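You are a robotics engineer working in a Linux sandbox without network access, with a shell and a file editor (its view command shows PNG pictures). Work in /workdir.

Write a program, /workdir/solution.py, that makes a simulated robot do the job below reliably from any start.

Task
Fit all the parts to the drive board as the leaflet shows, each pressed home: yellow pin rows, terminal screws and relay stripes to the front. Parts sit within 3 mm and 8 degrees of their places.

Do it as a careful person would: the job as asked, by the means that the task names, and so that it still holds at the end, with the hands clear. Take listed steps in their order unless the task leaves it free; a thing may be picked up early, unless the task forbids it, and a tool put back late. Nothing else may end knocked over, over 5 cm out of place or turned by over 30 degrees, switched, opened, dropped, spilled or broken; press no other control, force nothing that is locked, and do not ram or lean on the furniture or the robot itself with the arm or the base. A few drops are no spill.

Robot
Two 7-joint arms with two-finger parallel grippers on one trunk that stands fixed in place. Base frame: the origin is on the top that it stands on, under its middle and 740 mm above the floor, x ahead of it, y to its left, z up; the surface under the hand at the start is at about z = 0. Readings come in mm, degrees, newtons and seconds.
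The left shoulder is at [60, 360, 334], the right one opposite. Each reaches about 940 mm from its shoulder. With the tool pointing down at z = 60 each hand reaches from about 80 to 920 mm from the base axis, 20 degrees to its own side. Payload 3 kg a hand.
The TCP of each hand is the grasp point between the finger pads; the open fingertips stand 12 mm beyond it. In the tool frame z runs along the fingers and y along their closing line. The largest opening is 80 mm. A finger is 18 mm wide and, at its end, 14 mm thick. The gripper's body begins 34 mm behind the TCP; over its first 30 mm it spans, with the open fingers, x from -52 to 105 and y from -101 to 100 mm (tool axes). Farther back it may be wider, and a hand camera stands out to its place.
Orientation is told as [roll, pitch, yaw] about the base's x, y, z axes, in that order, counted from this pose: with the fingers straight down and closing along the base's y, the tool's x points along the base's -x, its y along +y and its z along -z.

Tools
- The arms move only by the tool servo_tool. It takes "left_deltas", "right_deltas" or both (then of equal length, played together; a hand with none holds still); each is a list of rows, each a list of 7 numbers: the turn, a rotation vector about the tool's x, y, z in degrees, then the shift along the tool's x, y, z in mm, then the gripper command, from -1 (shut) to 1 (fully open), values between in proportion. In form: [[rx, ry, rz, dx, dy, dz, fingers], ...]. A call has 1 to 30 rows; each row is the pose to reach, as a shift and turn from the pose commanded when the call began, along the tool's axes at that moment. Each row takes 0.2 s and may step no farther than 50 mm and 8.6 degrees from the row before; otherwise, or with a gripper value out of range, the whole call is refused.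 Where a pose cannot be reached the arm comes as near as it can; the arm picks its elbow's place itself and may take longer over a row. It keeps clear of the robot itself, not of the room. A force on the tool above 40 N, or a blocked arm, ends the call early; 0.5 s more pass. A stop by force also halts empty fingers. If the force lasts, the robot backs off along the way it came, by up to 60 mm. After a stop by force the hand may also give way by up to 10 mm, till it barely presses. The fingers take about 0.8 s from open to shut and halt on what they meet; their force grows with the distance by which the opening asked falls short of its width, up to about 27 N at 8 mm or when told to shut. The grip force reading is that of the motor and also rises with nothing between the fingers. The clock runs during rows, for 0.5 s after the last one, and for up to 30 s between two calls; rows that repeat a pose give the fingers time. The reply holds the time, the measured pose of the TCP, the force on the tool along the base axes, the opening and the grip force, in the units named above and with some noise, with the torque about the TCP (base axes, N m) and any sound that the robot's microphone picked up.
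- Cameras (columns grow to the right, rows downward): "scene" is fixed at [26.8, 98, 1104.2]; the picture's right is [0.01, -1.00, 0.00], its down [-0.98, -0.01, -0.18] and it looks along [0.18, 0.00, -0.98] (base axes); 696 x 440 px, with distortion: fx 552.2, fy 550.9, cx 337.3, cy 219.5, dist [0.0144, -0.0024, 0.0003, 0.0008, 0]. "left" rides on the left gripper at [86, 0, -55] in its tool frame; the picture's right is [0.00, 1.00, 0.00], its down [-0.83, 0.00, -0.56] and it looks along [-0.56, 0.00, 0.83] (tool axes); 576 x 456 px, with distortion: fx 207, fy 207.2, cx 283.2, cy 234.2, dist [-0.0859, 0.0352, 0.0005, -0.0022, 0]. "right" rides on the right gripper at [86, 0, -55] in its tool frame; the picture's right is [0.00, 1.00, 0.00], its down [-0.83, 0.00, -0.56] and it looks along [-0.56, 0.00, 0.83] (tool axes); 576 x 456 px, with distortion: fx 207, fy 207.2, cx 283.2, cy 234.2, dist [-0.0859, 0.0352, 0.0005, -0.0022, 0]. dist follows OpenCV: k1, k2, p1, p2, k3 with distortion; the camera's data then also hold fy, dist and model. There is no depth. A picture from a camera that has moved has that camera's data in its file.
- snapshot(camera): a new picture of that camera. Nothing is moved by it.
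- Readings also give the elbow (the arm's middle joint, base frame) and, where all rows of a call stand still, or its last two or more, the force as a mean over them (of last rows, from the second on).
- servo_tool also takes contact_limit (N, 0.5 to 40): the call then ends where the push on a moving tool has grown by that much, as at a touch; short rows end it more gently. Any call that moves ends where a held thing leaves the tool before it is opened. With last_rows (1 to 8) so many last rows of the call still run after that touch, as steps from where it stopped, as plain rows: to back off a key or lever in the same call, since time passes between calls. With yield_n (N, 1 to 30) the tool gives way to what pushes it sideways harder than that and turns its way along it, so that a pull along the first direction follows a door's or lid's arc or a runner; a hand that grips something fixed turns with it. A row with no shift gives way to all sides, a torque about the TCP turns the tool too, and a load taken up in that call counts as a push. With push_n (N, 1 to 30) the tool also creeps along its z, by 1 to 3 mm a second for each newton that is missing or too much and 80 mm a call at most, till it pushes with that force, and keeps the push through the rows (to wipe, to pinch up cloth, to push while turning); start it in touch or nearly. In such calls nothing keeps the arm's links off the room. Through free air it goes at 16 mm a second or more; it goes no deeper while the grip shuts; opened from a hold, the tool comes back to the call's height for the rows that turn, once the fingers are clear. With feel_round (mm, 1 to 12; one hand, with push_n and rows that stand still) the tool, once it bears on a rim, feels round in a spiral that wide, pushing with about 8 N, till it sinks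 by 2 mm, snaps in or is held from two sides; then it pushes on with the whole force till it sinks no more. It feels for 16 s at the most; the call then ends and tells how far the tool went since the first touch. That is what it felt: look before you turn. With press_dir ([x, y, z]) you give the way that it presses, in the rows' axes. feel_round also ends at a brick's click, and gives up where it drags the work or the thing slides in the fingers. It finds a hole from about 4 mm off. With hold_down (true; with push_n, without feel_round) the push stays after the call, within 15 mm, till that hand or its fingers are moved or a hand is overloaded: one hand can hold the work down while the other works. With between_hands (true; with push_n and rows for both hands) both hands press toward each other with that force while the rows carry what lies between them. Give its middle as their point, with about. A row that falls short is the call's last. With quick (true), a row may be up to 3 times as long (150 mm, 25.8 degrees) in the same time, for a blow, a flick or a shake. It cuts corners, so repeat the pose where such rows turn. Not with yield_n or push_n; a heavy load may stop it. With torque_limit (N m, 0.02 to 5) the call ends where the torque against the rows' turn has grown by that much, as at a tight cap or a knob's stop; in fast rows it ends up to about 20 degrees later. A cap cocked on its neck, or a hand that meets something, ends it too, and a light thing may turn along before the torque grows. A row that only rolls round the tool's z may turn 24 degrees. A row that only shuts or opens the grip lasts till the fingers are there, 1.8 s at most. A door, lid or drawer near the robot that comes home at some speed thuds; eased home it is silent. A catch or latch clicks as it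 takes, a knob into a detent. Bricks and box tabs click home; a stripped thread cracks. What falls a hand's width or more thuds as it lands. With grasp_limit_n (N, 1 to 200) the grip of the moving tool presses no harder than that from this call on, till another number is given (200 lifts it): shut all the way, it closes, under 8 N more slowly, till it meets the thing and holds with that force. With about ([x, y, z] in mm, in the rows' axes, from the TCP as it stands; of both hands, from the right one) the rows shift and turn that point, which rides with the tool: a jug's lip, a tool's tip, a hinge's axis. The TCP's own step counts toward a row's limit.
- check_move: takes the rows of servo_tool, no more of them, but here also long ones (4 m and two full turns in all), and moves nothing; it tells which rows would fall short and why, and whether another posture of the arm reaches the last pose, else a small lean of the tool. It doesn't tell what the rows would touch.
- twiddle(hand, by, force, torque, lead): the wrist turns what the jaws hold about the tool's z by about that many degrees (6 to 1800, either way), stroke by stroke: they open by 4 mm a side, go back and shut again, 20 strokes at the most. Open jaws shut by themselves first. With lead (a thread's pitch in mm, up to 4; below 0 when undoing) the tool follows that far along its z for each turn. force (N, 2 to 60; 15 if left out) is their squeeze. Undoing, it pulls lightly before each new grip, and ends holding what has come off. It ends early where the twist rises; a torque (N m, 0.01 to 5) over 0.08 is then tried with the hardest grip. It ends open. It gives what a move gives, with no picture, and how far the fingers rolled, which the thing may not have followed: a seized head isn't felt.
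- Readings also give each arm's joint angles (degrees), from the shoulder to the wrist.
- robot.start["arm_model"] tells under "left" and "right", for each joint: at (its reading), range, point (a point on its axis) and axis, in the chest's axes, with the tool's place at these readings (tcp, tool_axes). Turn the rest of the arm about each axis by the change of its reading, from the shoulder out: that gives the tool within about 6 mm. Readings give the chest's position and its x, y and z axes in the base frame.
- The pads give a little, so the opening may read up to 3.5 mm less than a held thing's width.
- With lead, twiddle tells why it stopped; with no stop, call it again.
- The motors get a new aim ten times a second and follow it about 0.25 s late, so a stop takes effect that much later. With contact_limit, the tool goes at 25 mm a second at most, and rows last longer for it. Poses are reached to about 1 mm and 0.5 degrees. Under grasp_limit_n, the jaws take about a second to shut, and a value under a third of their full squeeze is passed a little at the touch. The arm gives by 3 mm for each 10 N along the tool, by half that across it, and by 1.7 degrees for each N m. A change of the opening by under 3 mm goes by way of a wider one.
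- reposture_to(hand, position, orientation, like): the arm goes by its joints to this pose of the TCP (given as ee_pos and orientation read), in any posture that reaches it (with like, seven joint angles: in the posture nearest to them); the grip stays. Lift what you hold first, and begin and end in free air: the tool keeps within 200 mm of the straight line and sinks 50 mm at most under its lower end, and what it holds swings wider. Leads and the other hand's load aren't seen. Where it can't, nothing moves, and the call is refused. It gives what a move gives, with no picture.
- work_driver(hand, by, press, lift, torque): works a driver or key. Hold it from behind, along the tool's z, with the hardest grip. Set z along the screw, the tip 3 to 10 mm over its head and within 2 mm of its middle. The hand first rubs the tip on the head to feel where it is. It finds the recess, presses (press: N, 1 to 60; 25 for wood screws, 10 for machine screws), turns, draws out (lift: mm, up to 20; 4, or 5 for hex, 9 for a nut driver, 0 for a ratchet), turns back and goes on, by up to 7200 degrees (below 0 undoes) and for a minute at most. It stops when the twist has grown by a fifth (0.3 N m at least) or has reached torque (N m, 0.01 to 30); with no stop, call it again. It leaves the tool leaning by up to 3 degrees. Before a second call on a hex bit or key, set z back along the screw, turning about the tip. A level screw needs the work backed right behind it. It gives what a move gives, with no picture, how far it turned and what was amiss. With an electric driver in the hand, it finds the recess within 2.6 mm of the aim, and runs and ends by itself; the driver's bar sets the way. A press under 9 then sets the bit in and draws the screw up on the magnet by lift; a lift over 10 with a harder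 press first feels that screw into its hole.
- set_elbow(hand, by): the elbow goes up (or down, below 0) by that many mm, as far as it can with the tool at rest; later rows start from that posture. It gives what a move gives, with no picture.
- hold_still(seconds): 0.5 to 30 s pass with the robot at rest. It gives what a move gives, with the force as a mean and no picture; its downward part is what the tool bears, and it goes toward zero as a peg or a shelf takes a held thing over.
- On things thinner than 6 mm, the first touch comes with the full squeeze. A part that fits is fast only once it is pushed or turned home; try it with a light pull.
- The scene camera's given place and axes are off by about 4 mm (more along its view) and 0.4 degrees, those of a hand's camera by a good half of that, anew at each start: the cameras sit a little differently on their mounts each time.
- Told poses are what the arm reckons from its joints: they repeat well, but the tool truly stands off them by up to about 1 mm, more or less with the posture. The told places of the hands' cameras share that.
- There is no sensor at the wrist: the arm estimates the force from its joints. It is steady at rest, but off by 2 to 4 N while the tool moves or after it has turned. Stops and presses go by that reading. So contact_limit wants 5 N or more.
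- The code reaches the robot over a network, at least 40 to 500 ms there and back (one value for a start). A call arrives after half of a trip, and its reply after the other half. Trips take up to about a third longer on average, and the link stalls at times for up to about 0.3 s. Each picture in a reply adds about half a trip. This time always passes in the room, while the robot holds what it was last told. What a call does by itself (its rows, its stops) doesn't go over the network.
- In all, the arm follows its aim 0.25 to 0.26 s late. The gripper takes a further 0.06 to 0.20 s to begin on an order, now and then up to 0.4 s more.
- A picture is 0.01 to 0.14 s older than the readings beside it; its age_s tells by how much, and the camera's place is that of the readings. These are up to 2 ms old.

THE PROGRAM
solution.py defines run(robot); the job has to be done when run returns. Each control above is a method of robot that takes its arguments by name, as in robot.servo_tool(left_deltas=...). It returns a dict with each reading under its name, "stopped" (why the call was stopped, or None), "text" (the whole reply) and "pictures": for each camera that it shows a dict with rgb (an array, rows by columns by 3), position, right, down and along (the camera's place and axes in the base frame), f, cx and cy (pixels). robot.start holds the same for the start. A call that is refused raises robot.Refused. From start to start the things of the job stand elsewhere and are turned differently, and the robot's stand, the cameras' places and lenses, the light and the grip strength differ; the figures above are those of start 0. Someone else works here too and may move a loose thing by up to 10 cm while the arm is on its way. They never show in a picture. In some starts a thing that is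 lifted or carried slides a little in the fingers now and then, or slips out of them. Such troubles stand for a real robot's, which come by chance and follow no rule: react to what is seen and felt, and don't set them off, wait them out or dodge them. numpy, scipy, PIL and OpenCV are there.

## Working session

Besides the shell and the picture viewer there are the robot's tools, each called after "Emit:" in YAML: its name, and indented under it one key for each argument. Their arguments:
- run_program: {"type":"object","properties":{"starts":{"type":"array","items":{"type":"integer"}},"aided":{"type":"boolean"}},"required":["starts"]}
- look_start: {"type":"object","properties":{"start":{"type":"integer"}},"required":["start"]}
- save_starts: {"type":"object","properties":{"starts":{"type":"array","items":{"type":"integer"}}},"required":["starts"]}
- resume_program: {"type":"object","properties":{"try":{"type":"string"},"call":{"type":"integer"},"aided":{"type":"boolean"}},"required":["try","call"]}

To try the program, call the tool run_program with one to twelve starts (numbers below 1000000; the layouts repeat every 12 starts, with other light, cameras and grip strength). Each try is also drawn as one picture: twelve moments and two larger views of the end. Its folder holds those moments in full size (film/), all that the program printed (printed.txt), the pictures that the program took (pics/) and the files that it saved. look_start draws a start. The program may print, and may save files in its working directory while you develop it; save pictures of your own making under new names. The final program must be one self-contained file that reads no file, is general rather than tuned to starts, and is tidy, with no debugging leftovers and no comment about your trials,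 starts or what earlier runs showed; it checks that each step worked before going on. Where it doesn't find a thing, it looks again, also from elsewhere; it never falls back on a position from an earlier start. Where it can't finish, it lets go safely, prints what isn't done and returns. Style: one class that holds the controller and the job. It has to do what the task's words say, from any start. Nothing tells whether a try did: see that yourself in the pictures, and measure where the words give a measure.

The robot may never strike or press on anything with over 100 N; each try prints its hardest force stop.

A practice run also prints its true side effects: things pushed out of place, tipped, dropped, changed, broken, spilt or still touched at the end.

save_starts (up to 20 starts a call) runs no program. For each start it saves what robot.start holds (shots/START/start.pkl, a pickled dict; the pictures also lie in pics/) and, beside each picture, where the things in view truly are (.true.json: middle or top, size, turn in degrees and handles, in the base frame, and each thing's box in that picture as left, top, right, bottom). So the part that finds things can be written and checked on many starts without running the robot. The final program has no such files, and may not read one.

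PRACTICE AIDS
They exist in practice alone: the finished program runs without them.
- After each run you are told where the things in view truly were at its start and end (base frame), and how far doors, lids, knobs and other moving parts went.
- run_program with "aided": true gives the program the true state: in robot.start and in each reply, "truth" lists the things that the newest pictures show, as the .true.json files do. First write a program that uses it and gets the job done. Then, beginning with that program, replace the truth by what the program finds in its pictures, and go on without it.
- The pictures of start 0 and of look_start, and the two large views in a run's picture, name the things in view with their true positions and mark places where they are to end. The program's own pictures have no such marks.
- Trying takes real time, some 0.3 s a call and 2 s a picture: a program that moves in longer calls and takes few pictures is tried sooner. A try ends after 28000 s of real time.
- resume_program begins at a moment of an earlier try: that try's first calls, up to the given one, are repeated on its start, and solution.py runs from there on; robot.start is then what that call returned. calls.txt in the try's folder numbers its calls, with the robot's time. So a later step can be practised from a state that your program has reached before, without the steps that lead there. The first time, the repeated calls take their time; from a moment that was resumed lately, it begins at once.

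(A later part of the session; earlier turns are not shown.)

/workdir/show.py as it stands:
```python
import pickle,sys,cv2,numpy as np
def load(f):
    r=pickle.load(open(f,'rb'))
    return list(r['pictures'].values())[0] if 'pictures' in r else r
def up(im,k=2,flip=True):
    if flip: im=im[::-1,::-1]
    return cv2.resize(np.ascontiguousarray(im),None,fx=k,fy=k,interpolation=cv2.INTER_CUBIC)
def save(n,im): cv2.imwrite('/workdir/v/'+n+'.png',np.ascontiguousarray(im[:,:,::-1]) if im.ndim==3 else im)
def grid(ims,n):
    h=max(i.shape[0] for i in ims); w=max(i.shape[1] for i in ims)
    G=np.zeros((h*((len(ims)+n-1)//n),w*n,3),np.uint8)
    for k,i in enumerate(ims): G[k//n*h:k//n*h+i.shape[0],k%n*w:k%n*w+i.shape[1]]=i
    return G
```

Emit:
run_program:
  starts: [0]
  aided: true

```text
start 0: the program crashed; ended at 86 s after 56 calls; force stops 0; side effects: none; picture: runs/005_start0/film.png
truly, at the start (base frame, mm): blue processor module middle [225.0, 228.0, 20.0], turned -19.0 degrees; purple gyro module middle [417.0, 501.0, 5.0], turned 83.0 degrees; white radio module middle [194.0, 424.0, 6.0], turned -70.0 degrees; red driver module middle [445.0, 360.0, 11.0], turned 20.0 degrees; green terminal plug middle [214.0, 157.0, 6.0], turned 84.0 degrees; red driver module middle [442.0, 452.0, 11.0], turned -8.0 degrees; green terminal plug middle [256.0, -167.0, 10.0], turned -68.0 degrees; red driver module middle [418.0, 19.0, 11.0], turned 131.0 degrees; green terminal plug middle [149.0, 106.0, 10.0], turned 160.0 degrees; orange terminal plug middle [185.0, -167.0, 10.0], turned 58.0 degrees; black relay middle [428.0, -65.0, 23.0], turned -90.0 degrees; black relay middle [426.0, -244.0, 18.0], turned -82.0 degrees; red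 blade fuse middle [290.0, -275.0, 2.0], turned 140.0 degrees; blue blade fuse middle [475.0, -54.0, 2.0], turned -94.0 degrees; yellow blade fuse middle [417.0, 45.0, 2.0], turned 43.0 degrees; leaflet middle [584.0, 209.0, 133.0], turned -87.0 degrees
truly, at the end (base frame, mm): blue processor module middle [225.0, 228.0, 20.0], turned -19.0 degrees; purple gyro module middle [417.0, 501.0, 5.0], turned 83.0 degrees; white radio module middle [194.0, 424.0, 6.0], turned -70.0 degrees; red driver module middle [445.0, 360.0, 11.0], turned 20.0 degrees; green terminal plug middle [214.0, 157.0, 6.0], turned 84.0 degrees; red driver module middle [442.0, 452.0, 11.0], turned -8.0 degrees; green terminal plug middle [256.0, -167.0, 10.0], turned -68.0 degrees; red driver module middle [418.0, 19.0, 11.0], turned 131.0 degrees; green terminal plug middle [149.0, 106.0, 10.0], turned 160.0 degrees; orange terminal plug middle [185.0, -167.0, 10.0], turned 58.0 degrees; black relay middle [428.0, -65.0, 23.0], turned -90.0 degrees; black relay middle [426.0, -244.0, 18.0], turned -82.0 degrees; red blade fuse middle [290.0, -275.0, 2.0], turned 140.0 degrees; blue blade fuse middle [475.0, -54.0, 2.0], turned -94.0 degrees; yellow blade fuse middle [417.0, 45.0, 2.0], turned 43.0 degrees; slotted pad middle [372.0, -118.0, 8.0], turned -90.0 degrees
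Traceback (most recent call last):
  File "solution.py", line 61, in run
    probe('right',(480,-165),ry(t)@DOWN,40+max(0,t-45),t)
    ~~~~~^^^^^^^^^^^^^^^^^^^^^^^^^^^^^^^^^^^^^^^^^^^^^^^^
  File "solution.py", line 39, in probe
    r=c.go(h,[*xy,0],R,contact_limit=6,step=5)
  File "solution.py", line 21, in go
    s.last=s.r.servo_tool(**{h+'_deltas':[[float(x) for x in r] for r in rows]},**kw)
           ~~~~~~~~~~~~~~^^^^^^^^^^^^^^^^^^^^^^^^^^^^^^^^^^^^^^^^^^^^^^^^^^^^^^^^^^^^
Refused: the rows must be a list of 1 to 30 entries
```

```bash
cd /workdir; cut -c1-220 runs/005_start0/calls.txt | tail -12; python3 -c "
from show import *
d='runs/005_start0/'
save('a',grid([up(load(d+n+'.pkl')['rgb'],1) for n in ['hand0','hand1','hand2','hand3','hand4']],3))
"
```

```text
44 71.6 s servo_tool
45 72.7 s servo_tool
46 73.8 s servo_tool
47 74.7 s servo_tool
48 76.9 s servo_tool
49 78.0 s servo_tool
50 79.1 s servo_tool
51 79.9 s servo_tool
52 82.6 s servo_tool
53 83.9 s servo_tool
54 84.9 s servo_tool
55 85.9 s servo_tool
```

View /workdir/v/a.png

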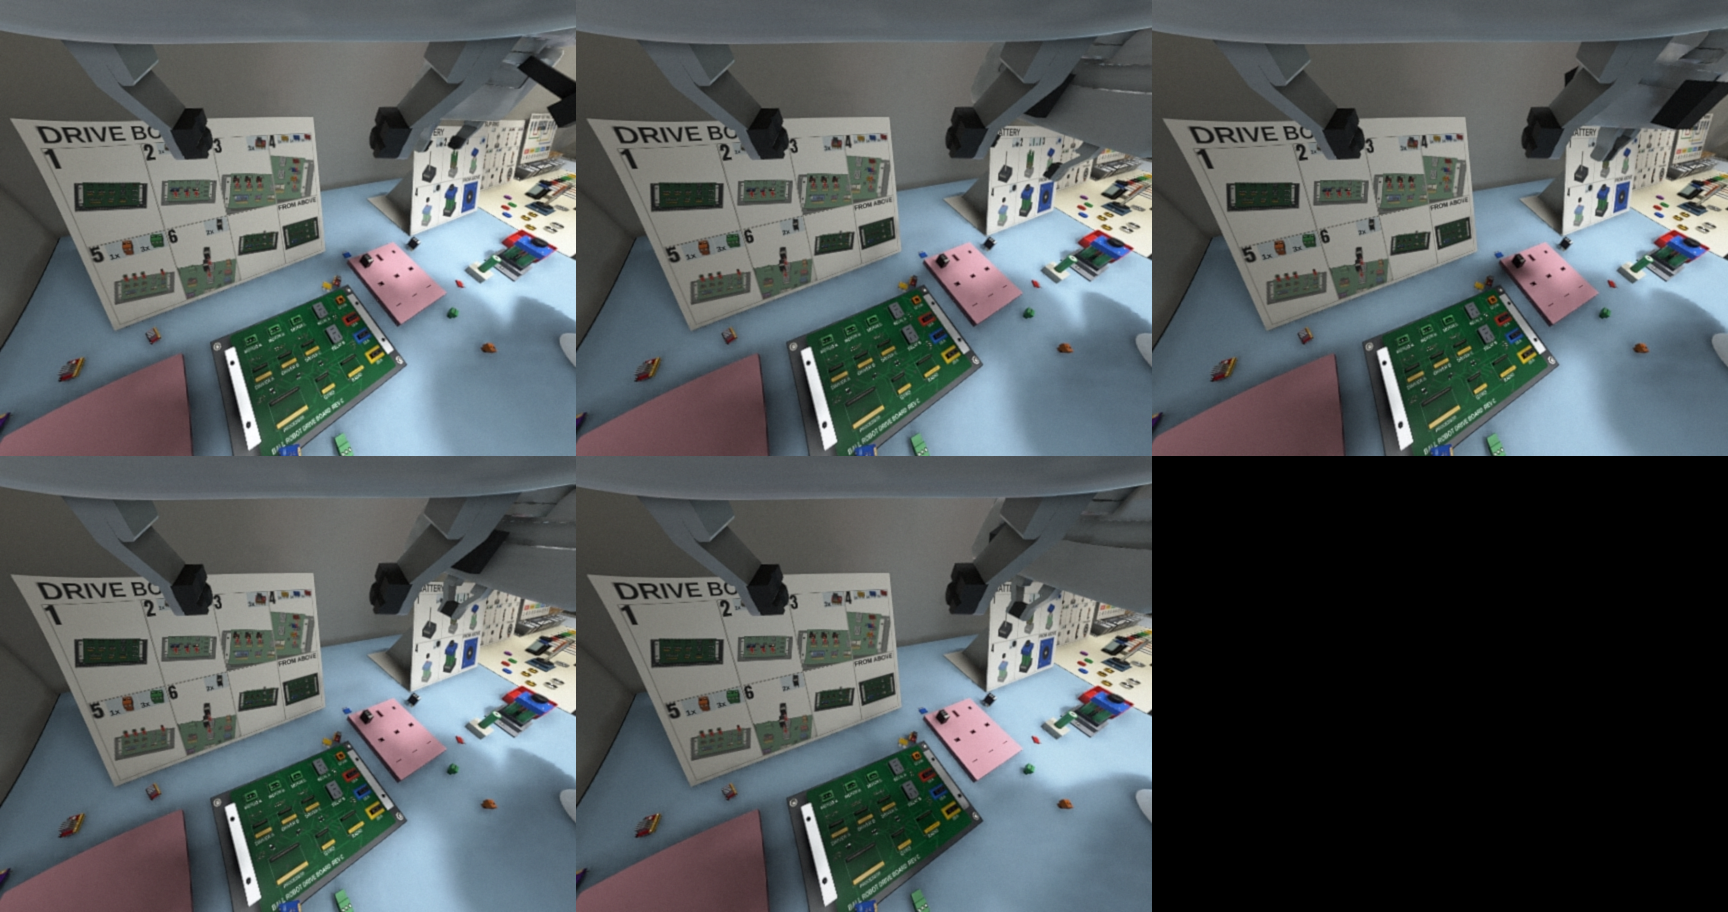

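```bash
cd /workdir; cat > kin.py <<'E'
import numpy as np
from scipy.spatial.transform import Rotation as Rot
DOWN=np.diag([-1.,1.,-1.])
DH=((0,0,0),(0,0,-90),(0,316,90),(82.5,0,90),(-82.5,384,-90),(0,0,90),(88,0,90))
SHOULDER={'left':np.array([60,360,334.]),'right':np.array([60,-360,334.])}
SIGN={'left':np.array([-1,1,-1,-1,-1,-1,-1.]),'right':np.array([1,1,1,-1,1,-1,1.])}
ZERO=np.array([0,0,0,0,0,180,0.])
RANGE=np.array([[-164.0,164.0],[-99.0,99.0],[-164.0,164.0],[6.0,174.0],[-164.0,164.0],[-33.0,179.0],[-209.0,119.0]])
TOOL=207.
def frames(h,q):
    q=np.atleast_2d(q); th=np.radians(q*SIGN[h]+ZERO); n=len(q)
    R=np.broadcast_to(np.eye(3),(n,3,3)); p=np.broadcast_to(SHOULDER[h],(n,3)); Rs=[];ps=[]
    for i,(a,d,al) in enumerate(DH):
        ca,sa=np.cos(np.radians(al)),np.sin(np.radians(al)); c,s=np.cos(th[:,i]),np.sin(th[:,i])
        M=np.zeros((n,3,3)); M[:,0,0]=c;M[:,0,1]=-s;M[:,1,0]=s*ca;M[:,1,1]=c*ca;M[:,1,2]=-sa;M[:,2,0]=s*sa;M[:,2,1]=c*sa;M[:,2,2]=ca
        p=p+R@np.array([a,-d*sa,d*ca]); R=R@M; Rs.append(R);ps.append(p)
    Rs.append(R*[-1,-1,1]); ps.append(p+R[:,:,2]*TOOL)
    return np.stack(ps,1),np.stack(Rs,1)
def unit(v): return v/np.maximum(np.linalg.norm(v,axis=-1,keepdims=True),1e-9)
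def dot(a,b): return (a*b).sum(-1)
def ik(h,p,R,step=4.,margin=2.):
    r7=np.arange(RANGE[6,0]+margin,RANGE[6,1]-margin,step); t7=np.radians(r7*SIGN[h][6])
    x7,y7,z7=-R[:,0],-R[:,1],R[:,2]
    x6=np.cos(t7)[:,None]*x7-np.sin(t7)[:,None]*y7; y6=-z7; z6=np.cross(x6,y6)
    W=p-TOOL*z7-88*x6; v=SHOULDER[h]-W; L=np.linalg.norm(v,axis=1)
    l1,l2=np.hypot(316,82.5),np.hypot(384,82.5)
    out=[]
    with np.errstate(invalid='ignore'):
        t4=np.arctan2(316,82.5)+np.arctan2(384,82.5)+np.arccos((l1*l1+l2*l2-L*L)/(2*l1*l2))-2*np.pi
        # shoulder seen from the wrist, in the axes of link 4
        sx=-82.5*np.cos(t4)-316*np.sin(t4)+82.5; sy=82.5*np.sin(t4)-316*np.cos(t4)-384
        a,b=dot(v,x6),v@y6
        for k in (1,-1):
            t6=np.arctan2(a,b)+k*np.arccos(sy/np.hypot(a,b))
            z5=np.sin(t6)[:,None]*x6+np.cos(t6)[:,None]*y6; x5=np.cos(t6)[:,None]*x6-np.sin(t6)[:,None]*y6
            x4=unit((v-sy[:,None]*z5)/sx[:,None]); z4=np.cross(x4,z5)
            t5=np.arctan2(-dot(x5,z4),dot(x5,x4))
            x3=np.cos(t4)[:,None]*x4-np.sin(t4)[:,None]*z5; z3=np.sin(t4)[:,None]*x4+np.cos(t4)[:,None]*z5
            for m in (1,-1):
                t1=np.arctan2(m*z3[:,1],m*z3[:,0]); t2=m*np.arccos(z3[:,2])
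                z2=np.stack([-np.sin(t1),np.cos(t1),0*t1],1); x2=np.cross(-z3,z2)
                t3=np.arctan2(dot(x3,z2),dot(x3,x2))
                out.append(np.stack([t1,t2,t3,t4,t5,t6,t7],1))
    q=(np.degrees(np.concatenate(out))-ZERO)*SIGN[h]
    q=q[np.isfinite(q).all(1)]
    q=(q-RANGE[:,0])%360+RANGE[:,0]
    return q[((q>=RANGE[:,0]+margin)&(q<=RANGE[:,1]-margin)).all(1)]
def rz(a): return Rot.from_euler('z',a,degrees=True).as_matrix()
def ry(a): return Rot.from_euler('y',a,degrees=True).as_matrix()
def rx(a): return Rot.from_euler('x',a,degrees=True).as_matrix()
E
python3 - <<'E'
from kin import *
import pickle,time
np.set_printoptions(suppress=True,precision=2,linewidth=200)
for s in range(0,12,2):
    d=pickle.load(open(f'shots/{s}/start.pkl','rb'))
    for h in ('left','right'):
        q=np.array(d['arm_model'][h]['at']); P,R=frames(h,q)
        Rm=Rot.from_euler('xyz',d[h+'_orientation'],degrees=True).as_matrix()@DOWN
        t=time.time();Q=ik(h,P[0,7],R[0,7],step=1);t=time.time()-t
        P2,R2=frames(h,Q)
        print(s,h,P[0,7]-d[h+'_ee_pos'],Rot.from_matrix(R[0,7].T@Rm).as_rotvec(degrees=True),len(Q),abs(P2[:,7]-P[0,7]).max().round(4),abs(R2[:,7]-R[0,7]).max().round(5),abs(Q-q).max(1).min().round(1),round(t,4))
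E
```

```text
0 left [ 0.17 -0.22  0.09] [ 0.03  0.04 -0.06] 197 0.0 0.0 5.1 0.0019
0 right [-0.16 -0.14  0.13] [-0.03  0.03 -0.05] 200 0.0 0.0 1.9 0.0013
2 left [-0.09 -0.07 -0.12] [ 0.   -0.01 -0.02] 207 0.0 0.0 0.6 0.0016
2 right [-0.09  0.05  0.11] [ 0.03 -0.03 -0.01] 168 0.0 0.0 1.9 0.0013
4 left [0.16 0.11 0.02] [-0.04 -0.   -0.01] 193 0.0 0.0 0.8 0.0016
4 right [-0.18 -0.16 -0.  ] [-0.04  0.02 -0.03] 97 0.0 0.0 0.8 0.0011
6 left [ 0.28 -0.23  0.29] [-0.04  0.04 -0.01] 207 0.0 0.0 0.9 0.0014
6 right [ 0.05 -0.47  0.13] [-0.04  0.02 -0.07] 116 0.0 0.0 0.6 0.0012
8 left [ 0.29 -0.45  0.17] [ 0.01 -0.02 -0.01] 194 0.0 0.0 0.4 0.0016
8 right [-0.16 -0.19  0.04] [-0.02 -0.05  0.02] 164 0.0 0.0 2.1 0.0012
10 left [ 0.35 -0.29  0.22] [-0.02 -0.03  0.02] 191 0.0 0.0 0.3 0.0014
10 right [ 0.09 -0.04  0.04] [-0.   -0.   -0.05] 144 0.0 0.0 0.6 0.0012
```

```bash
cd /workdir
cat > core.py <<'E'
import pickle, time
CAM=np.array([86,0,-55.])
np.set_printoptions(suppress=True,precision=2,linewidth=200)
LOG=open('log.txt','w')
def log(*a): print(*a,file=LOG,flush=True)
class C:
    def __init__(s,robot):
        s.r=robot; s.last=robot.start; s.g={'left':1.,'right':1.}; s.n=0
        s.cmd={h:s.pose(h) for h in s.g}
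    def pose(s,h):
        return np.array(s.last[h+'_ee_pos']), Rot.from_euler('xyz',s.last[h+'_orientation'],degrees=True).as_matrix()@DOWN
    def q(s,h): return np.array(s.last[h+'_joint angles'])
    def rep(s,tag,h,p,t):
        L=s.last
        log(tag,h,np.round(p,1),'->',L[h+'_ee_pos'],L[h+'_orientation'],L[h+'_joint angles'],'F',L[h+'_force'],'w',L[h+'_grip_width'],L[h+'_grasp_force'],L['stopped'],'t',L['time'],round(time.time()-t,2),{k:v for k,v in L.items() if not k.startswith(('left','right','chest')) and k not in('text','stopped','time','truth','pictures')} or '')
    def go(s,h,p,R,g=None,step=40,hold=0,**kw):
        p=np.array(p,float)
        if g is not None: s.g[h]=g
        p0,R0=s.cmd[h]
        rv=Rot.from_matrix(R0.T@R).as_rotvec(degrees=True); d=R0.T@(p-p0)
        n=int(max(1,np.ceil(np.linalg.norm(rv)/8),np.ceil(np.linalg.norm(d)/step)))
        n=min(n,30-hold)
        rows=[[*(rv*k/n),*(d*k/n),s.g[h]] for k in range(1,n+1)]; rows+=[rows[-1]]*hold
        t=time.time()
        s.last=s.r.servo_tool(**{h+'_deltas':[[float(x) for x in r] for r in rows]},**kw)
        s.cmd[h]=(p,R)
        if s.last['stopped'] or 'push_n' in kw: s.cmd[h]=s.pose(h)
        s.rep('go',h,p,t)
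        return s.last
    def to(s,h,p,R,q=None):
        p=np.array(p,float)
        if q is None:
            Q=ik(h,p,R,step=2)
            if not len(Q): log('NO IK',p); return None
            m=np.minimum(Q-RANGE[:,0],RANGE[:,1]-Q)
            P,_=frames(h,Q)
            q=Q[np.argmin(np.linalg.norm(Q-s.q(h),axis=1)+(np.maximum(0,25-m)**2).sum(1)*.3+np.maximum(0,560-P[:,3,2])*1.)]
        t=time.time()
        try:
            s.last=s.r.reposture_to(hand=h,position=p.tolist(),orientation=Rot.from_matrix(R@DOWN).as_euler('xyz',degrees=True).tolist(),like=q.tolist())
        except s.r.Refused as e:
            log('REFUSED',p,q,e); return None
        s.cmd[h]=(p,R) if not s.last['stopped'] else s.pose(h)
        s.rep('to %s'%q.round(1),h,p,t)
        return s.last
    def snap(s,c,name):
        r=s.r.snapshot(camera=c); r['last']={k:v for k,v in s.last.items() if k not in('pictures',)}
        pickle.dump(r,open(name+'.pkl','wb'))
        return r
E
cat > mk.sh <<'E'
cat kin.py core.py "$1" > solution.py
E
cat > e1.py <<'E'
def run(robot):
    c=C(robot)
    def probe(h,xy,R,z0,name):
        if not c.to(h,[*xy,z0+60],R): return
        c.go(h,[*xy,z0],R)
        r=c.go(h,[*xy,0],R,contact_limit=6,step=3)
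        p,Rm=c.pose(h)
        log('PROBE',name,p[2],(-Rm[2]).round(3).tolist(),r[h+'_force'],r[h+'_ft_torque'],(r['stopped'] or '')[:60])
        c.go(h,[*xy,z0+60],R)
    c.go('right',[430,-80,300],DOWN)
    c.go('left',[330,250,330],DOWN)
    R=rz(-90)@ry(-40)@DOWN
    c.to('left',np.array([400,210,400])-R@CAM,R); c.snap('left','hand0')
    c.go('right',[400,-40,300],rz(90)@DOWN); c.snap('left','hand1')
    c.go('right',[400,-60,300],rz(175)@DOWN,g=-1); c.snap('left','hand2')
    c.go('right',[400,-60,300],rz(90)@DOWN,g=-1); c.snap('left','hand3')
    c.go('right',[430,-80,300],DOWN)
    c.to('left',[330,250,330],DOWN)
    c.go('right',[560,-165,200],DOWN)
    for t in (0,-20,-25,-30,-40,-55):
        probe('right',(610,-165),ry(t)@DOWN,35+max(0,-t-20)*2,t)
    c.to('right',[520,-165,200],DOWN)
    for t in (30,45,55,62,70,80):
        probe('right',(480,-165),ry(t)@DOWN,40+max(0,t-45),t)
    c.to('right',[480,-165,250],DOWN)
    for x in (350,420):
        R=rz(90)@ry(-70)@DOWN
        if not c.to('left',[x,480,200],R): continue
        r=c.go('left',[x,600,200],R,contact_limit=6,step=5)
        log('PROBE wall',r['left_ee_pos'],r['left_orientation'],r['left_force'],r['stopped'])
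        c.snap('left','wall%d'%x)
        c.go('left',[x,480,200],R)
        c.snap('left','wallb%d'%x)
E
sh mk.sh e1.py
```

```text
(no output)
```

Emit:
run_program:
  starts: [0]
  aided: true

```text
start 0: the program ran to its end; ended at 133 s after 73 calls; force stops 1, the hardest at 40 N; side effects: none; picture: runs/006_start0/film.png
truly, at the start (base frame, mm): blue processor module middle [225.0, 228.0, 20.0], turned -19.0 degrees; purple gyro module middle [417.0, 501.0, 5.0], turned 83.0 degrees; white radio module middle [194.0, 424.0, 6.0], turned -70.0 degrees; red driver module middle [445.0, 360.0, 11.0], turned 20.0 degrees; green terminal plug middle [214.0, 157.0, 6.0], turned 84.0 degrees; red driver module middle [442.0, 452.0, 11.0], turned -8.0 degrees; green terminal plug middle [256.0, -167.0, 10.0], turned -68.0 degrees; red driver module middle [418.0, 19.0, 11.0], turned 131.0 degrees; green terminal plug middle [149.0, 106.0, 10.0], turned 160.0 degrees; orange terminal plug middle [185.0, -167.0, 10.0], turned 58.0 degrees; black relay middle [428.0, -65.0, 23.0], turned -90.0 degrees; black relay middle [426.0, -244.0, 18.0], turned -82.0 degrees; red blade fuse middle [290.0, -275.0, 2.0], turned 140.0 degrees; blue blade fuse middle [475.0, -54.0, 2.0], turned -94.0 degrees; yellow blade fuse middle [417.0, 45.0, 2.0], turned 43.0 degrees; leaflet middle [584.0, 209.0, 133.0], turned -87.0 degrees
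truly, at the end (base frame, mm): blue processor module middle [225.0, 228.0, 20.0], turned -19.0 degrees; purple gyro module middle [417.0, 501.0, 5.0], turned 83.0 degrees; white radio module middle [194.0, 424.0, 6.0], turned -70.0 degrees; red driver module middle [445.0, 360.0, 11.0], turned 20.0 degrees; green terminal plug middle [214.0, 157.0, 6.0], turned 84.0 degrees; red driver module middle [442.0, 452.0, 11.0], turned -8.0 degrees; green terminal plug middle [256.0, -167.0, 10.0], turned -68.0 degrees; red driver module middle [418.0, 19.0, 11.0], turned 131.0 degrees; green terminal plug middle [149.0, 106.0, 10.0], turned 160.0 degrees; orange terminal plug middle [185.0, -167.0, 10.0], turned 58.0 degrees; black relay middle [428.0, -65.0, 23.0], turned -90.0 degrees; black relay middle [426.0, -244.0, 18.0], turned -82.0 degrees; red blade fuse middle [290.0, -275.0, 2.0], turned 140.0 degrees; blue blade fuse middle [475.0, -54.0, 2.0], turned -94.0 degrees; yellow blade fuse middle [417.0, 45.0, 2.0], turned 43.0 degrees; module pad middle [320.0, 402.0, 7.0], turned -90.0 degrees
```

```bash
cd /workdir; grep -E "PROBE|REFUSED|NO IK|^to|passed" runs/006_start0/log.txt | sed 's/ F \[.*w / w /; s/  */ /g' | cut -c1-260; python3 -c "
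from show import *
d='runs/006_start0/'
save('a',grid([up(load(d+n+'.pkl')['rgb'],1) for n in ['hand0','hand1','hand2','hand3','wall420','wallb420']],3))
"
```

```text
to [ 54.1 -38.6 -25.2 149. 24.9 47.5 -73. ] left [400. 108.8 413.1] -> [354.1, 191.8, 364.7] [-12.1, -10.4, -33.7] [23.2, -45.2, 0.1, 156.3, 15.7, 61.8, -18.1] w the measured one'}
to [ 5.7 -50.4 15. 160.5 12.3 69.4 11. ] left [330. 250. 330.] -> [330.0, 249.8, 330.1] [0.1, 0.0, 0.1] [6.3, -50.2, 14.6, 160.5, 11.8, 69.3, 11.6] w 79.9 0.1 None t 21.4 0.91 {'hardest press of base, trunk or arm so far': '42 N', 'stops so far': 1}
to [ 9.6 27.3 9.7 119.9 -8.1 33.4 25. ] right [ 610. -165. 95.] -> [610.2, -165.3, 94.7] [0.1, 0.2, 0.1] [8.8, 27.4, 10.5, 119.7, -8.5, 33.7, 25.1] w 0.0 20.7 None t 24.4 0.64 {'hardest press of base, trunk or arm so far': '42 N', 'stops so far': 1}
PROBE 0 11.7 [-0.002, -0.002, 1.0] [-0.9, -2.7, 2.5] [0.37, -0.01, 0.03] stopped in row 10 (right hand): the force on the tool change
to [ 30.3 25.6 -12.1 131.4 -19.1 5. 39. ] right [ 610. -165. 95.] -> [610.3, -165.2, 94.7] [0.2, -20.0, -0.3] [30.3, 25.7, -12.0, 131.4, -18.3, 4.8, 38.5] w 0.0 20.8 None t 31.0 0.57 {'hardest press of base, trunk or arm so far': '42 N', 'stops so far': 1}
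PROBE -20 14.2 [0.34, -0.003, 0.94] [0.3, 1.4, -2.3] [-0.07, 0.03, 0.03] stopped in row 10 (right hand): the force on the tool change
to [ 41.1 25.9 -22.7 133.8 -18.5 -1.4 41. ] right [ 610. -165. 105.] -> [610.2, -165.0, 104.6] [0.0, -25.0, -0.1] [40.4, 25.9, -22.4, 133.6, -21.1, -1.1, 43.3] w 0.0 20.9 None t 37.2 0.46 {'hardest press of base, trunk or arm so far': '42 N', 'stops so far': 1
go right [ 610. -165. 0.] -> [609.2, -165.1, 14.6] [0.0, -25.0, -0.1] [40.7, 41.0, -22.2, 128.9, -18.3, -11.1, 45.3] w the measured one'}
PROBE -25 14.6 [0.423, -0.0, 0.906] [0.1, 0.7, -0.7] [-0.01, 0.09, -0.01] stopped in row 12 (right hand): the force on the tool passed
to [ 51.7 27.5 -33.1 136.1 -17.3 -7.6 43. ] right [ 610. -165. 115.] -> [610.0, -164.8, 115.2] [0.3, -30.0, -0.2] [51.1, 27.4, -33.1, 135.9, -20.0, -7.6, 45.3] w 0.0 0.1 None t 43.8 0.7 {'hardest press of base, trunk or arm so far': '42 N', 'stops so far': '2,
PROBE -30 14.8 [0.5, -0.003, 0.866] [-0.5, -0.1, -1.2] [0.09, -0.05, 0.04] stopped in row 16 (right hand): the force on the tool change
to [ 67.3 32.7 -46.5 140. -7.5 -19.4 41. ] right [ 610. -165. 135.] -> [610.5, -165.5, 134.8] [0.0, -40.1, 0.2] [66.0, 32.1, -44.5, 140.1, -4.1, -19.6, 37.3] w 0.0 0.1 None t 51.2 0.55 {'hardest press of base, trunk or arm so far': '42 N', 'stops so far': '2, 
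PROBE -40 23.3 [0.64, 0.001, 0.768] [-3.2, -0.8, 2.1] [-0.01, 0.03, -0.05] stopped in row 19 (right hand): the force on the tool change
to [ 64. 22.8 -43.9 126. -146.2 15.3 -187. ] right [ 610. -165. 165.] -> [609.6, -165.2, 165.1] [-0.1, -55.1, 0.2] [64.2, 22.8, -44.0, 126.1, -146.6, 15.4, -186.8] w 0.0 0.1 None t 64.6 2.38 {'hardest press of base, trunk or arm so far': '42 N', 'stops so far'
PROBE -55 49.1 [0.817, 0.001, 0.576] [-1.5, 0.9, -0.4] [-0.2, -0.05, -0.12] stopped in row 18 (right hand): the force on the tool change
to [ 72.5 4.7 -49.4 136.3 5.5 40.7 19. ] right [ 520. -165. 200.] -> [520.1, -164.5, 199.8] [-0.3, 0.0, 0.0] [63.7, 4.2, -40.6, 136.2, 3.8, 40.7, 20.3] w 0.0 0.0 None t 76.9 2.56 {'hardest press of base, trunk or arm so far': '42 N', 'stops so far': '2, the ha
to [ 46.6 25.3 -25.9 122.4 22.8 65.8 5. ] right [ 480. -165. 100.] -> [480.5, -165.0, 99.5] [-0.3, 30.1, -0.1] [47.4, 25.6, -26.7, 122.2, 23.0, 66.1, 4.9] w 0.0 0.1 None t 78.4 0.85 {'hardest press of base, trunk or arm so far': '42 N', 'stops so far': '2, the
PROBE 30 14.5 [-0.5, -0.002, 0.866] [-0.6, 1.5, 0.6] [-0.13, 0.04, 0.12] stopped in row 11 (right hand): the force on the tool change
to [ 37.2 33.2 -19.3 110.2 22.2 84. 5. ] right [ 480. -165. 100.] -> [480.0, -164.5, 99.8] [-0.1, 44.8, 0.2] [37.9, 33.3, -19.9, 110.2, 22.3, 83.9, 4.8] w 0.0 0.1 None t 84.9 0.54 {'hardest press of base, trunk or arm so far': '42 N', 'stops so far': '2, the h
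PROBE 45 14.2 [-0.706, 0.001, 0.708] [1.1, -0.4, 0.2] [-0.08, 0.05, 0.04] stopped in row 11 (right hand): the force on the tool change
to [ 29.3 37.8 -12.6 102. 20.3 95.9 7. ] right [ 480. -165. 110.] -> [479.6, -165.1, 109.8] [0.2, 55.0, 0.4] [28.2, 37.5, -11.3, 102.2, 19.7, 95.7, 7.3] w 0.0 0.0 None t 91.4 0.45 {'hardest press of base, trunk or arm so far': '42 N', 'stops so far': '2, the h
PROBE 55 16.0 [-0.818, -0.003, 0.575] [3.4, -1.6, -0.6] [0.18, 0.38, 0.0] stopped in row 13 (right hand): the force on the tool change
to [ 23.8 41.4 -7.4 96.3 19. 103.9 9. ] right [ 480. -165. 117.] -> [480.3, -165.2, 117.0] [-0.1, 62.0, 0.0] [25.3, 41.6, -9.1, 96.2, 19.6, 104.2, 8.3] w 0.0 0.0 None t 98.1 0.39 {'hardest press of base, trunk or arm so far': '42 N', 'stops so far': '2, the ha
PROBE 62 23.8 [-0.882, -0.0, 0.471] [1.3, -1.3, 1.9] [0.1, -0.06, 0.07] stopped in row 13 (right hand): the force on the tool change
to [ 19.6 46. -3.5 89.8 18.5 113. 11. ] right [ 480. -165. 125.] -> [480.2, -165.2, 123.8] [-0.7, 68.9, -0.5] [19.7, 45.4, -3.4, 90.6, 18.1, 111.7, 11.1] w the measured one'}
PROBE 70 32.0 [-0.936, 0.001, 0.352] [1.0, -1.2, 2.1] [-0.09, -0.16, 0.07] stopped in row 24 (right hand): the force on the tool change
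to [ 17.2 52.2 -1.6 81.9 19.7 124.3 13. ] right [ 480. -165. 135.] -> [477.6, -164.6, 128.5] [-0.1, 70.6, 0.2] [18.6, 45.8, -2.1, 90.0, 17.9, 113.5, 11.7] w the measured one'}
PROBE 80 127.8 [-0.943, -0.001, 0.332] [-0.6, -1.8, 0.8] [0.03, -0.14, -0.18] stopped in row 3 (right hand): the arm was blocked (hand on 
to [ 25.6 -8. -0.7 140.9 -0.1 47. 25. ] right [ 480. -165. 250.] -> [479.7, -165.0, 249.9] [-0.2, 0.0, 0.2] [25.2, -7.9, -0.2, 140.9, -0.4, 47.1, 25.0] w 0.0 0.0 None t 120.5 0.83 {'the right wrist leant on something, up to 9 N': '', 'hardest press of base, tr
to [ 74.6 -24.4 -65.3 165.1 -81. 96.1 -201. ] left [350. 480. 200.] -> [313.0, 318.5, 278.9] [-8.8, 16.6, -79.7] [22.7, -41.6, -5.8, 162.1, -14.2, 75.8, -54.0] w the measured one'}
PROBE wall [318.9, 375.5, 264.6] [13.8, 11.4, -49.1] [1.1, 0.0, -0.8] stopped in row 7 (left hand): the arm was blocked (forearm on something outside); the commanded pose is now the measured one
to [ 98. -33.2 -88.6 153.2 -87.8 105.6 -203. ] left [420. 480. 200.] -> [318.4, 377.6, 263.8] [13.7, 11.9, -49.3] [15.8, -54.6, -9.8, 173.7, -29.1, 64.1, -26.8] w the measured one'}
PROBE wall [317.7, 378.7, 263.5] [13.7, 12.0, -49.1] [0.2, -0.6, -1.1] stopped in row 1 (left hand): the arm was blocked (forearm on something outside); the commanded pose is now the measured one
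```

View /workdir/v/a.png

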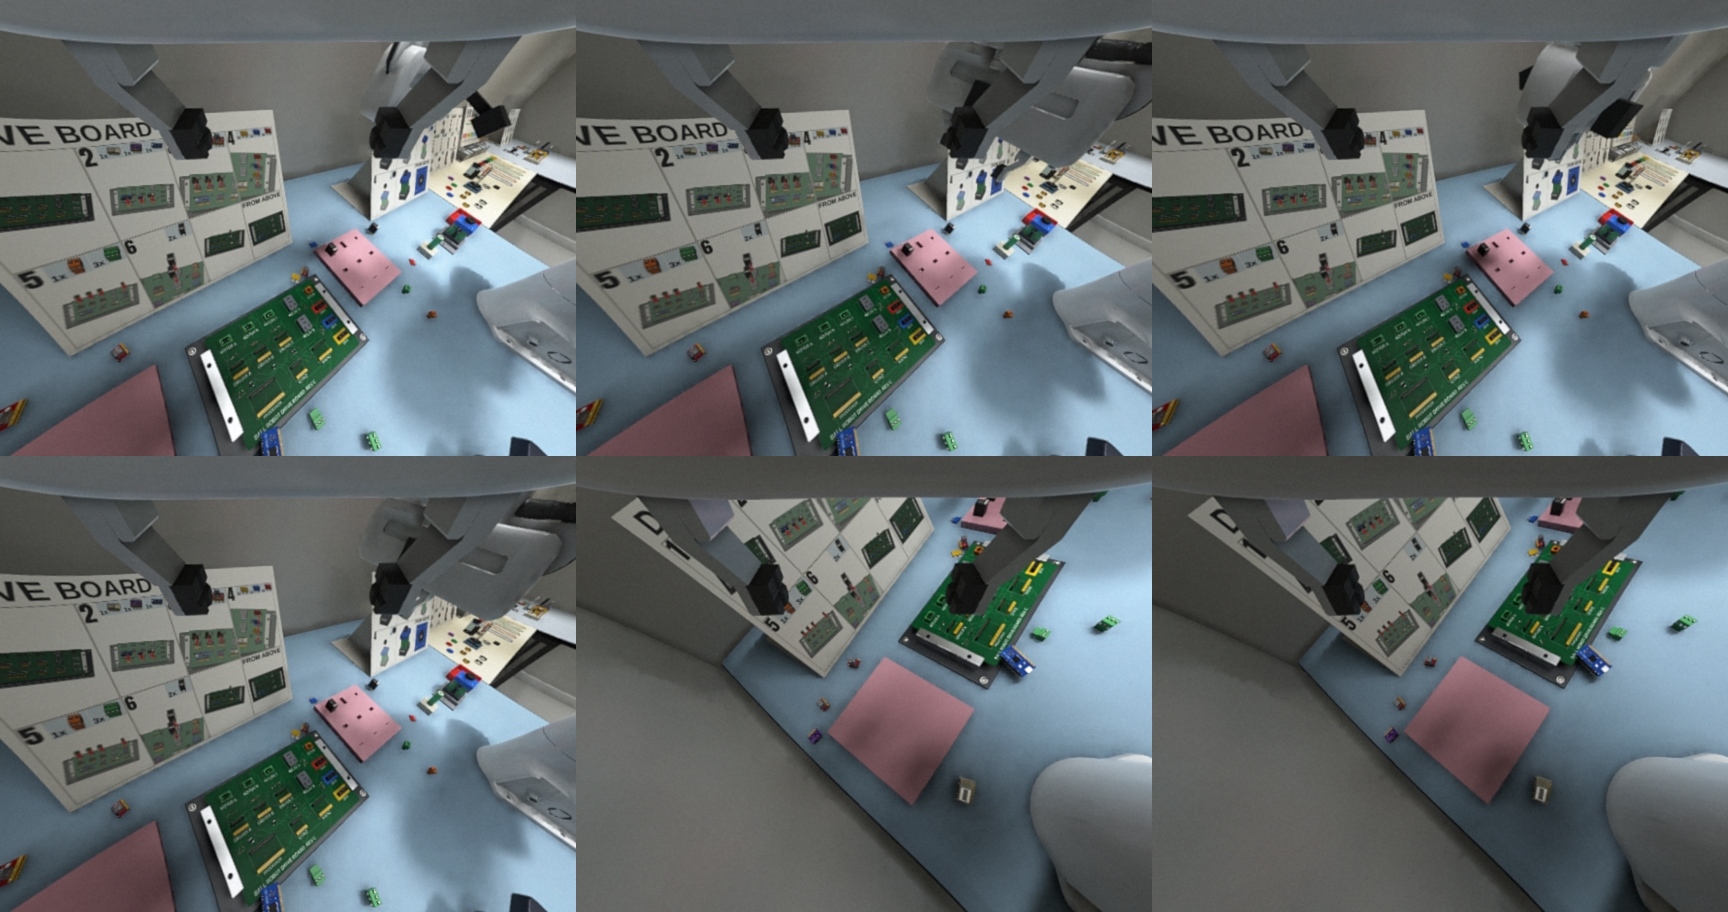

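```bash
cd /workdir; grep -E "blocked|passed" runs/006_start0/log.txt | grep -v PROBE | sed 's/  */ /g' | cut -c1-700 | awk 'NR<=3'; python3 - <<'E'
from kin import *
np.set_printoptions(suppress=True,precision=1,linewidth=200)
for h,q in [('left',[23.2, -45.2, 0.1, 156.3, 15.7, 61.8, -18.1]),('left',[22.7, -41.6, -5.8, 162.1, -14.2, 75.8, -54.0]),('left',[15.8, -54.6, -9.8, 173.7, -29.1, 64.1, -26.8]),('right',[19.7, 45.4, -3.4, 90.6, 18.1, 111.7, 11.1])]:
    P,R=frames(h,q); print(P[0,2],P[0,3],R[0,3,:,2].round(2).tolist(),P[0,4],P[0,6],P[0,7])
E
```

```text
to [ 54.1 -38.6 -25.2 149. 24.9 47.5 -73. ] left [400. 108.8 413.1] -> [354.1, 191.8, 364.7] [-12.1, -10.4, -33.7] [23.2, -45.2, 0.1, 156.3, 15.7, 61.8, -18.1] F [-1.2, 0.1, 0.7] w 79.9 0.1 stopped (left hand): the arm was blocked (forearm on something outside); the commanded pose is now the measured one t 6.6 1.1 {'the left forearm leant on something, up to 73 N': '', 'hardest press of base, trunk or arm so far': '42 N', 'stops so far': 1, 'stopped (left hand)': 'the arm was blocked (forearm on something outside); the commanded pose is now the measured one'}
go right [ 610. -165. 0.] -> [609.2, -165.1, 14.6] [0.0, -25.0, -0.1] [40.7, 41.0, -22.2, 128.9, -18.3, -11.1, 45.3] F [0.1, 0.7, -0.7] w 0.0 0.1 stopped in row 12 (right hand): the force on the tool passed its limit at 40 N (the readings are from after the stop); the commanded pose is now the measured one t 41.3 1.03 {'hardest press of base, trunk or arm so far': '42 N', 'stops so far': '2, the hardest at 40 N', 'stopped in row 12 (right hand)': 'the force on the tool passed its limit at 40 N (the readings are from after the stop); the commanded pose is now the measured one'}
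to [ 19.6 46. -3.5 89.8 18.5 113. 11. ] right [ 480. -165. 125.] -> [480.2, -165.2, 123.8] [-0.7, 68.9, -0.5] [19.7, 45.4, -3.4, 90.6, 18.1, 111.7, 11.1] F [1.5, 0.9, -1.0] w 0.0 0.0 stopped (right hand): the arm was blocked; the commanded pose is now the measured one t 105.0 0.5 {'the right wrist leant on something, up to 45 N': '', 'hardest press of base, trunk or arm so far': '42 N', 'stops so far': '3, the hardest at 40 N', 'stopped (right hand)': 'the arm was blocked; the commanded pose is now the measured one'}
[-146.1  448.3  556.7] [-92.7 425.3 615.2] [-0.4, -0.92, -0.0] [263.7 272.1 553.9] [347.9 248.1 563.4] [354.2 191.9 364.3]
[-133.5  441.   570.3] [-73.7 425.  624.8] [-0.31, -0.95, 0.07] [277.1 299.7 500.3] [354.7 266.6 475.3] [313.4 318.4 279.1]
[-187.8  430.1  517.1] [-138.7  430.8  583.3] [-0.17, -0.98, 0.14] [227.5 349.2 467.2] [308.1 314.6 460.1] [317.9 377.8 263.2]
[ 271.8 -284.2  555.9] [ 327.9 -269.3  497.2] [0.3, -0.95, 0.04] [ 642.2 -181.   278.8] [ 673.2 -164.3  198.2] [ 480.1 -165.1  123.6]
```

View /workdir/runs/006_start0/film.png

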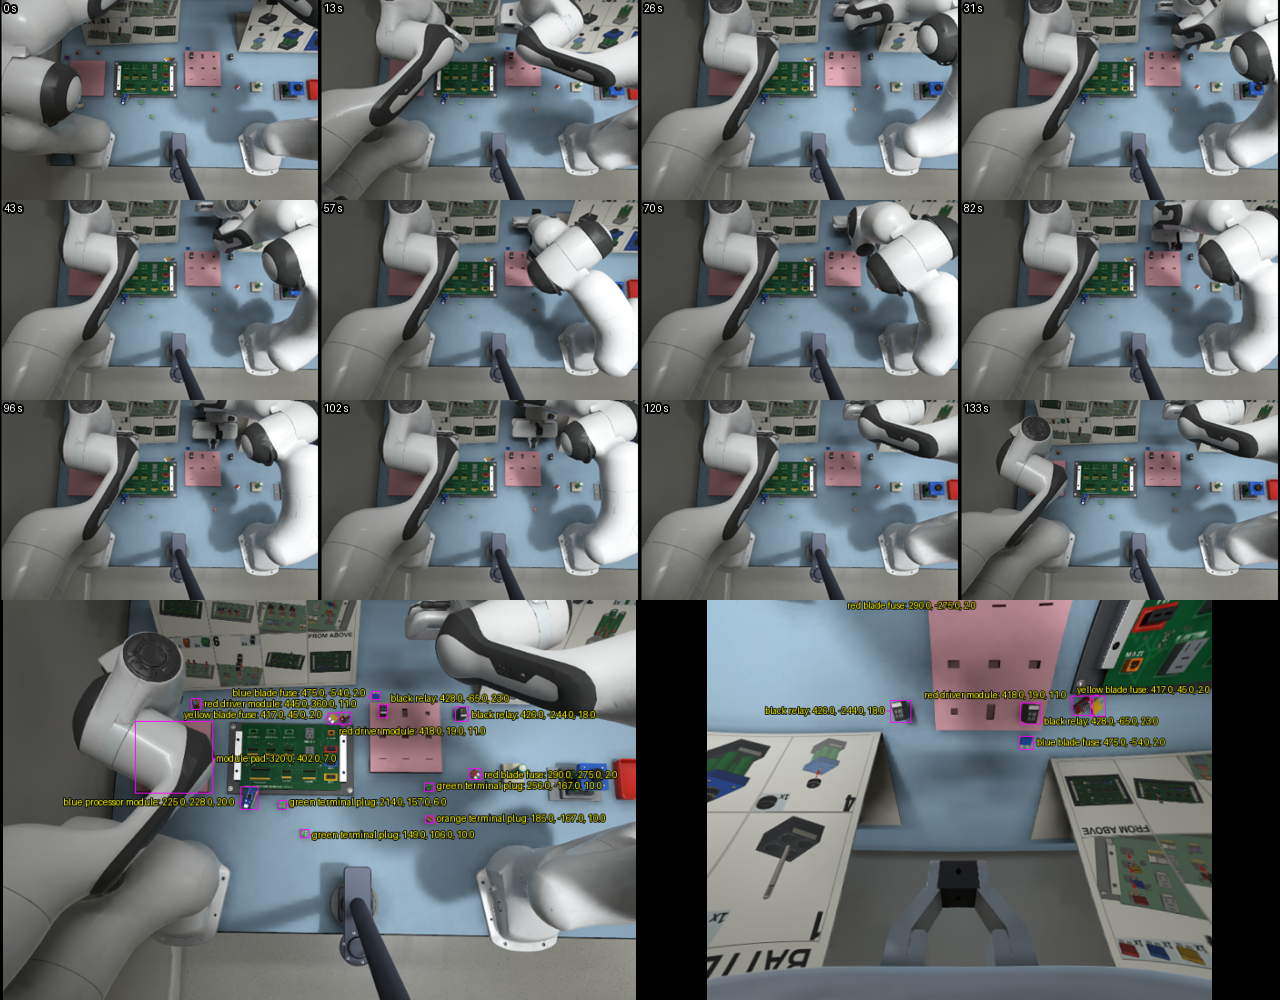

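```bash
cd /workdir
cat > e2.py <<'E'
def run(robot):
    c=C(robot)
    def probe(h,xy,R,z0,name):
        if not c.to(h,[*xy,z0+50],R): return
        c.go(h,[*xy,z0],R)
        r=c.go(h,[*xy,max(0,z0-45)],R,contact_limit=6,step=1.5)
        p,Rm=c.pose(h)
        log('PROBE',name,p[2],(-Rm[2]).round(3).tolist(),r[h+'_force'],(r['stopped'] or '')[:60])
        c.go(h,[*xy,z0+50],R)
    q=np.array([-3,5,0,60,0,100,0.]); P,R=frames('left',q); c.to('left',P[0,7],R[0,7],q)
    c.go('right',[430,-80,300],DOWN,g=-1)
    R=rz(90)@ry(-70)@DOWN
    c.to('right',[300,250,250],rz(70)@ry(-30)@DOWN)
    for x in (300,380):
        if not c.to('right',[x,480,200],R): continue
        c.go('right',[x,515,200],R)
        r=c.go('right',[x,560,200],R,contact_limit=6,step=1.5)
        log('PROBE wall',r['right_ee_pos'],r['right_orientation'],r['right_force'],r['stopped'])
        c.snap('right','wall%d'%x)
        c.go('right',[x,480,200],R)
        c.go('right',[x,440,100],rz(90)@ry(-35)@DOWN)
        c.snap('right','wallb%d'%x)
    c.to('right',[300,250,250],rz(70)@ry(-30)@DOWN)
    c.to('right',[430,-80,400],DOWN)
    R=rz(90)@ry(-90)@DOWN
    c.to('right',[300,130,600],rz(90)@ry(-60)@DOWN)
    c.to('right',[130,170,720],R); c.go('right',[130,170,720],R,g=0,hold=3)
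    for k,a in enumerate((0,-90,90,180)):
        c.to('right',[130,170,720],R@rz(a)); c.snap('scene','h%d'%k)
    c.to('right',[300,130,600],rz(90)@ry(-60)@DOWN)
    c.to('right',[430,-80,400],DOWN)
    c.go('right',[560,-165,200],DOWN,g=-1)
    def sup(n): return max(np.array([[x,y,-34] for x in(-52,52) for y in (-101,101)]+[[95,y,-48] for y in(-40,40)])@n)
    for t,a in ((35,90),(50,90),(35,-90),(35,45),(50,45),(45,20),(35,135),(50,135),(40,160),(50,160),(50,-160)):
        R=ry(t)@DOWN@rz(-a)
        probe('right',(500,-165),R,sup(-R[2])+3,(t,a))
    c.to('right',[480,-165,250],DOWN)
E
sh mk.sh e2.py
```

```text
(no output)
```

Emit:
run_program:
  starts: [0]
  aided: true

```text
start 0: the program ran to its end; ended at 146 s after 78 calls; force stops 1, the hardest at 40 N; side effects: none; picture: runs/007_start0/film.png
truly, at the start (base frame, mm): blue processor module middle [225.0, 228.0, 20.0], turned -19.0 degrees; purple gyro module middle [417.0, 501.0, 5.0], turned 83.0 degrees; white radio module middle [194.0, 424.0, 6.0], turned -70.0 degrees; red driver module middle [445.0, 360.0, 11.0], turned 20.0 degrees; green terminal plug middle [214.0, 157.0, 6.0], turned 84.0 degrees; red driver module middle [442.0, 452.0, 11.0], turned -8.0 degrees; green terminal plug middle [256.0, -167.0, 10.0], turned -68.0 degrees; red driver module middle [418.0, 19.0, 11.0], turned 131.0 degrees; green terminal plug middle [149.0, 106.0, 10.0], turned 160.0 degrees; orange terminal plug middle [185.0, -167.0, 10.0], turned 58.0 degrees; black relay middle [428.0, -65.0, 23.0], turned -90.0 degrees; black relay middle [426.0, -244.0, 18.0], turned -82.0 degrees; red blade fuse middle [290.0, -275.0, 2.0], turned 140.0 degrees; blue blade fuse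 middle [475.0, -54.0, 2.0], turned -94.0 degrees; yellow blade fuse middle [417.0, 45.0, 2.0], turned 43.0 degrees; leaflet middle [584.0, 209.0, 133.0], turned -87.0 degrees
truly, at the end (base frame, mm): blue processor module middle [225.0, 228.0, 20.0], turned -19.0 degrees; purple gyro module middle [417.0, 501.0, 5.0], turned 83.0 degrees; white radio module middle [194.0, 424.0, 6.0], turned -70.0 degrees; red driver module middle [445.0, 360.0, 11.0], turned 20.0 degrees; green terminal plug middle [214.0, 157.0, 6.0], turned 84.0 degrees; red driver module middle [442.0, 452.0, 11.0], turned -8.0 degrees; green terminal plug middle [256.0, -167.0, 10.0], turned -68.0 degrees; red driver module middle [418.0, 19.0, 11.0], turned 131.0 degrees; green terminal plug middle [149.0, 106.0, 10.0], turned 160.0 degrees; orange terminal plug middle [185.0, -167.0, 10.0], turned 58.0 degrees; black relay middle [428.0, -65.0, 23.0], turned -90.0 degrees; black relay middle [426.0, -244.0, 18.0], turned -82.0 degrees; red blade fuse middle [290.0, -275.0, 2.0], turned 140.0 degrees; blue blade fuse middle [475.0, -54.0, 2.0], turned -94.0 degrees; yellow blade fuse middle [417.0, 45.0, 2.0], turned 43.0 degrees; slotted pad middle [372.0, -118.0, 8.0], turned -90.0 degrees
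```

```bash
cd /workdir; grep -E "PROBE|REFUSED|NO IK|blocked|passed" runs/007_start0/log.txt | sed 's/  */ /g; s/stopped in row//; s/(right hand): the force on the tool//' | cut -c1-200; python3 -c "
from show import *
d='runs/007_start0/'
save('a',grid([load(d+n+'.pkl')['rgb'][:,:576] for n in ['h0','h1','h2','h3']]+[up(load(d+n+'.pkl')['rgb'],1) for n in ['wallb300','wallb380']],3))
"
```

```text
go right [300. 560. 200.] -> [300.4, 535.3, 199.0] [-0.2, -70.1, 90.2] [55.8, 90.2, 58.2, 38.1, -34.6, 0.8, -29.7] F [-1.3, 1.4, -1.3] w 0.0 0.1  16  passed its limit at 40 N (the readings are from af
PROBE wall [300.4, 535.3, 199.0] [-0.2, -70.1, 90.2] [-1.3, 1.4, -1.3]  16  passed its limit at 40 N (the readings are from after the stop); the commanded pose is now the measured one
PROBE wall [380.5, 517.8, 200.6] [-0.1, -70.1, 90.0] [0.8, 1.0, 3.6] None
PROBE (35, 90) 24.2 [-0.002, -0.572, 0.82] [0.1, 0.8, 2.1]  8  changed
PROBE (50, 90) 48.8 [-0.003, -0.765, 0.644] [0.0, -1.2, -1.0]  9  changed
PROBE (35, -90) 24.0 [-0.0, 0.571, 0.821] [-2.2, -1.2, 2.7]  9  changed
PROBE (35, 45) 18.4 [-0.405, -0.405, 0.82] [-1.8, 0.7, 0.5]  15  change
PROBE (50, 45) 34.3 [-0.543, -0.537, 0.645] [-1.2, -0.5, 2.9]  22  change
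PROBE (45, 20) 17.1 [-0.667, -0.244, 0.704] [-1.8, 0.7, -0.6]  18  change
PROBE (35, 135) 18.5 [0.407, -0.405, 0.819] [3.2, -1.9, -0.4]  15  change
PROBE (50, 135) 51.4 [0.539, -0.545, 0.643] [-1.7, -4.7, 1.9]  10  change
PROBE (40, 160) 22.3 [0.605, -0.225, 0.764] [0.2, 1.0, 0.3]  9  changed
PROBE (50, 160) 39.3 [0.718, -0.26, 0.646] [-0.7, -1.2, 1.6]  10  change
PROBE (50, -160) 39.6 [0.719, 0.262, 0.643] [-1.2, -0.3, -0.6]  10  change
```

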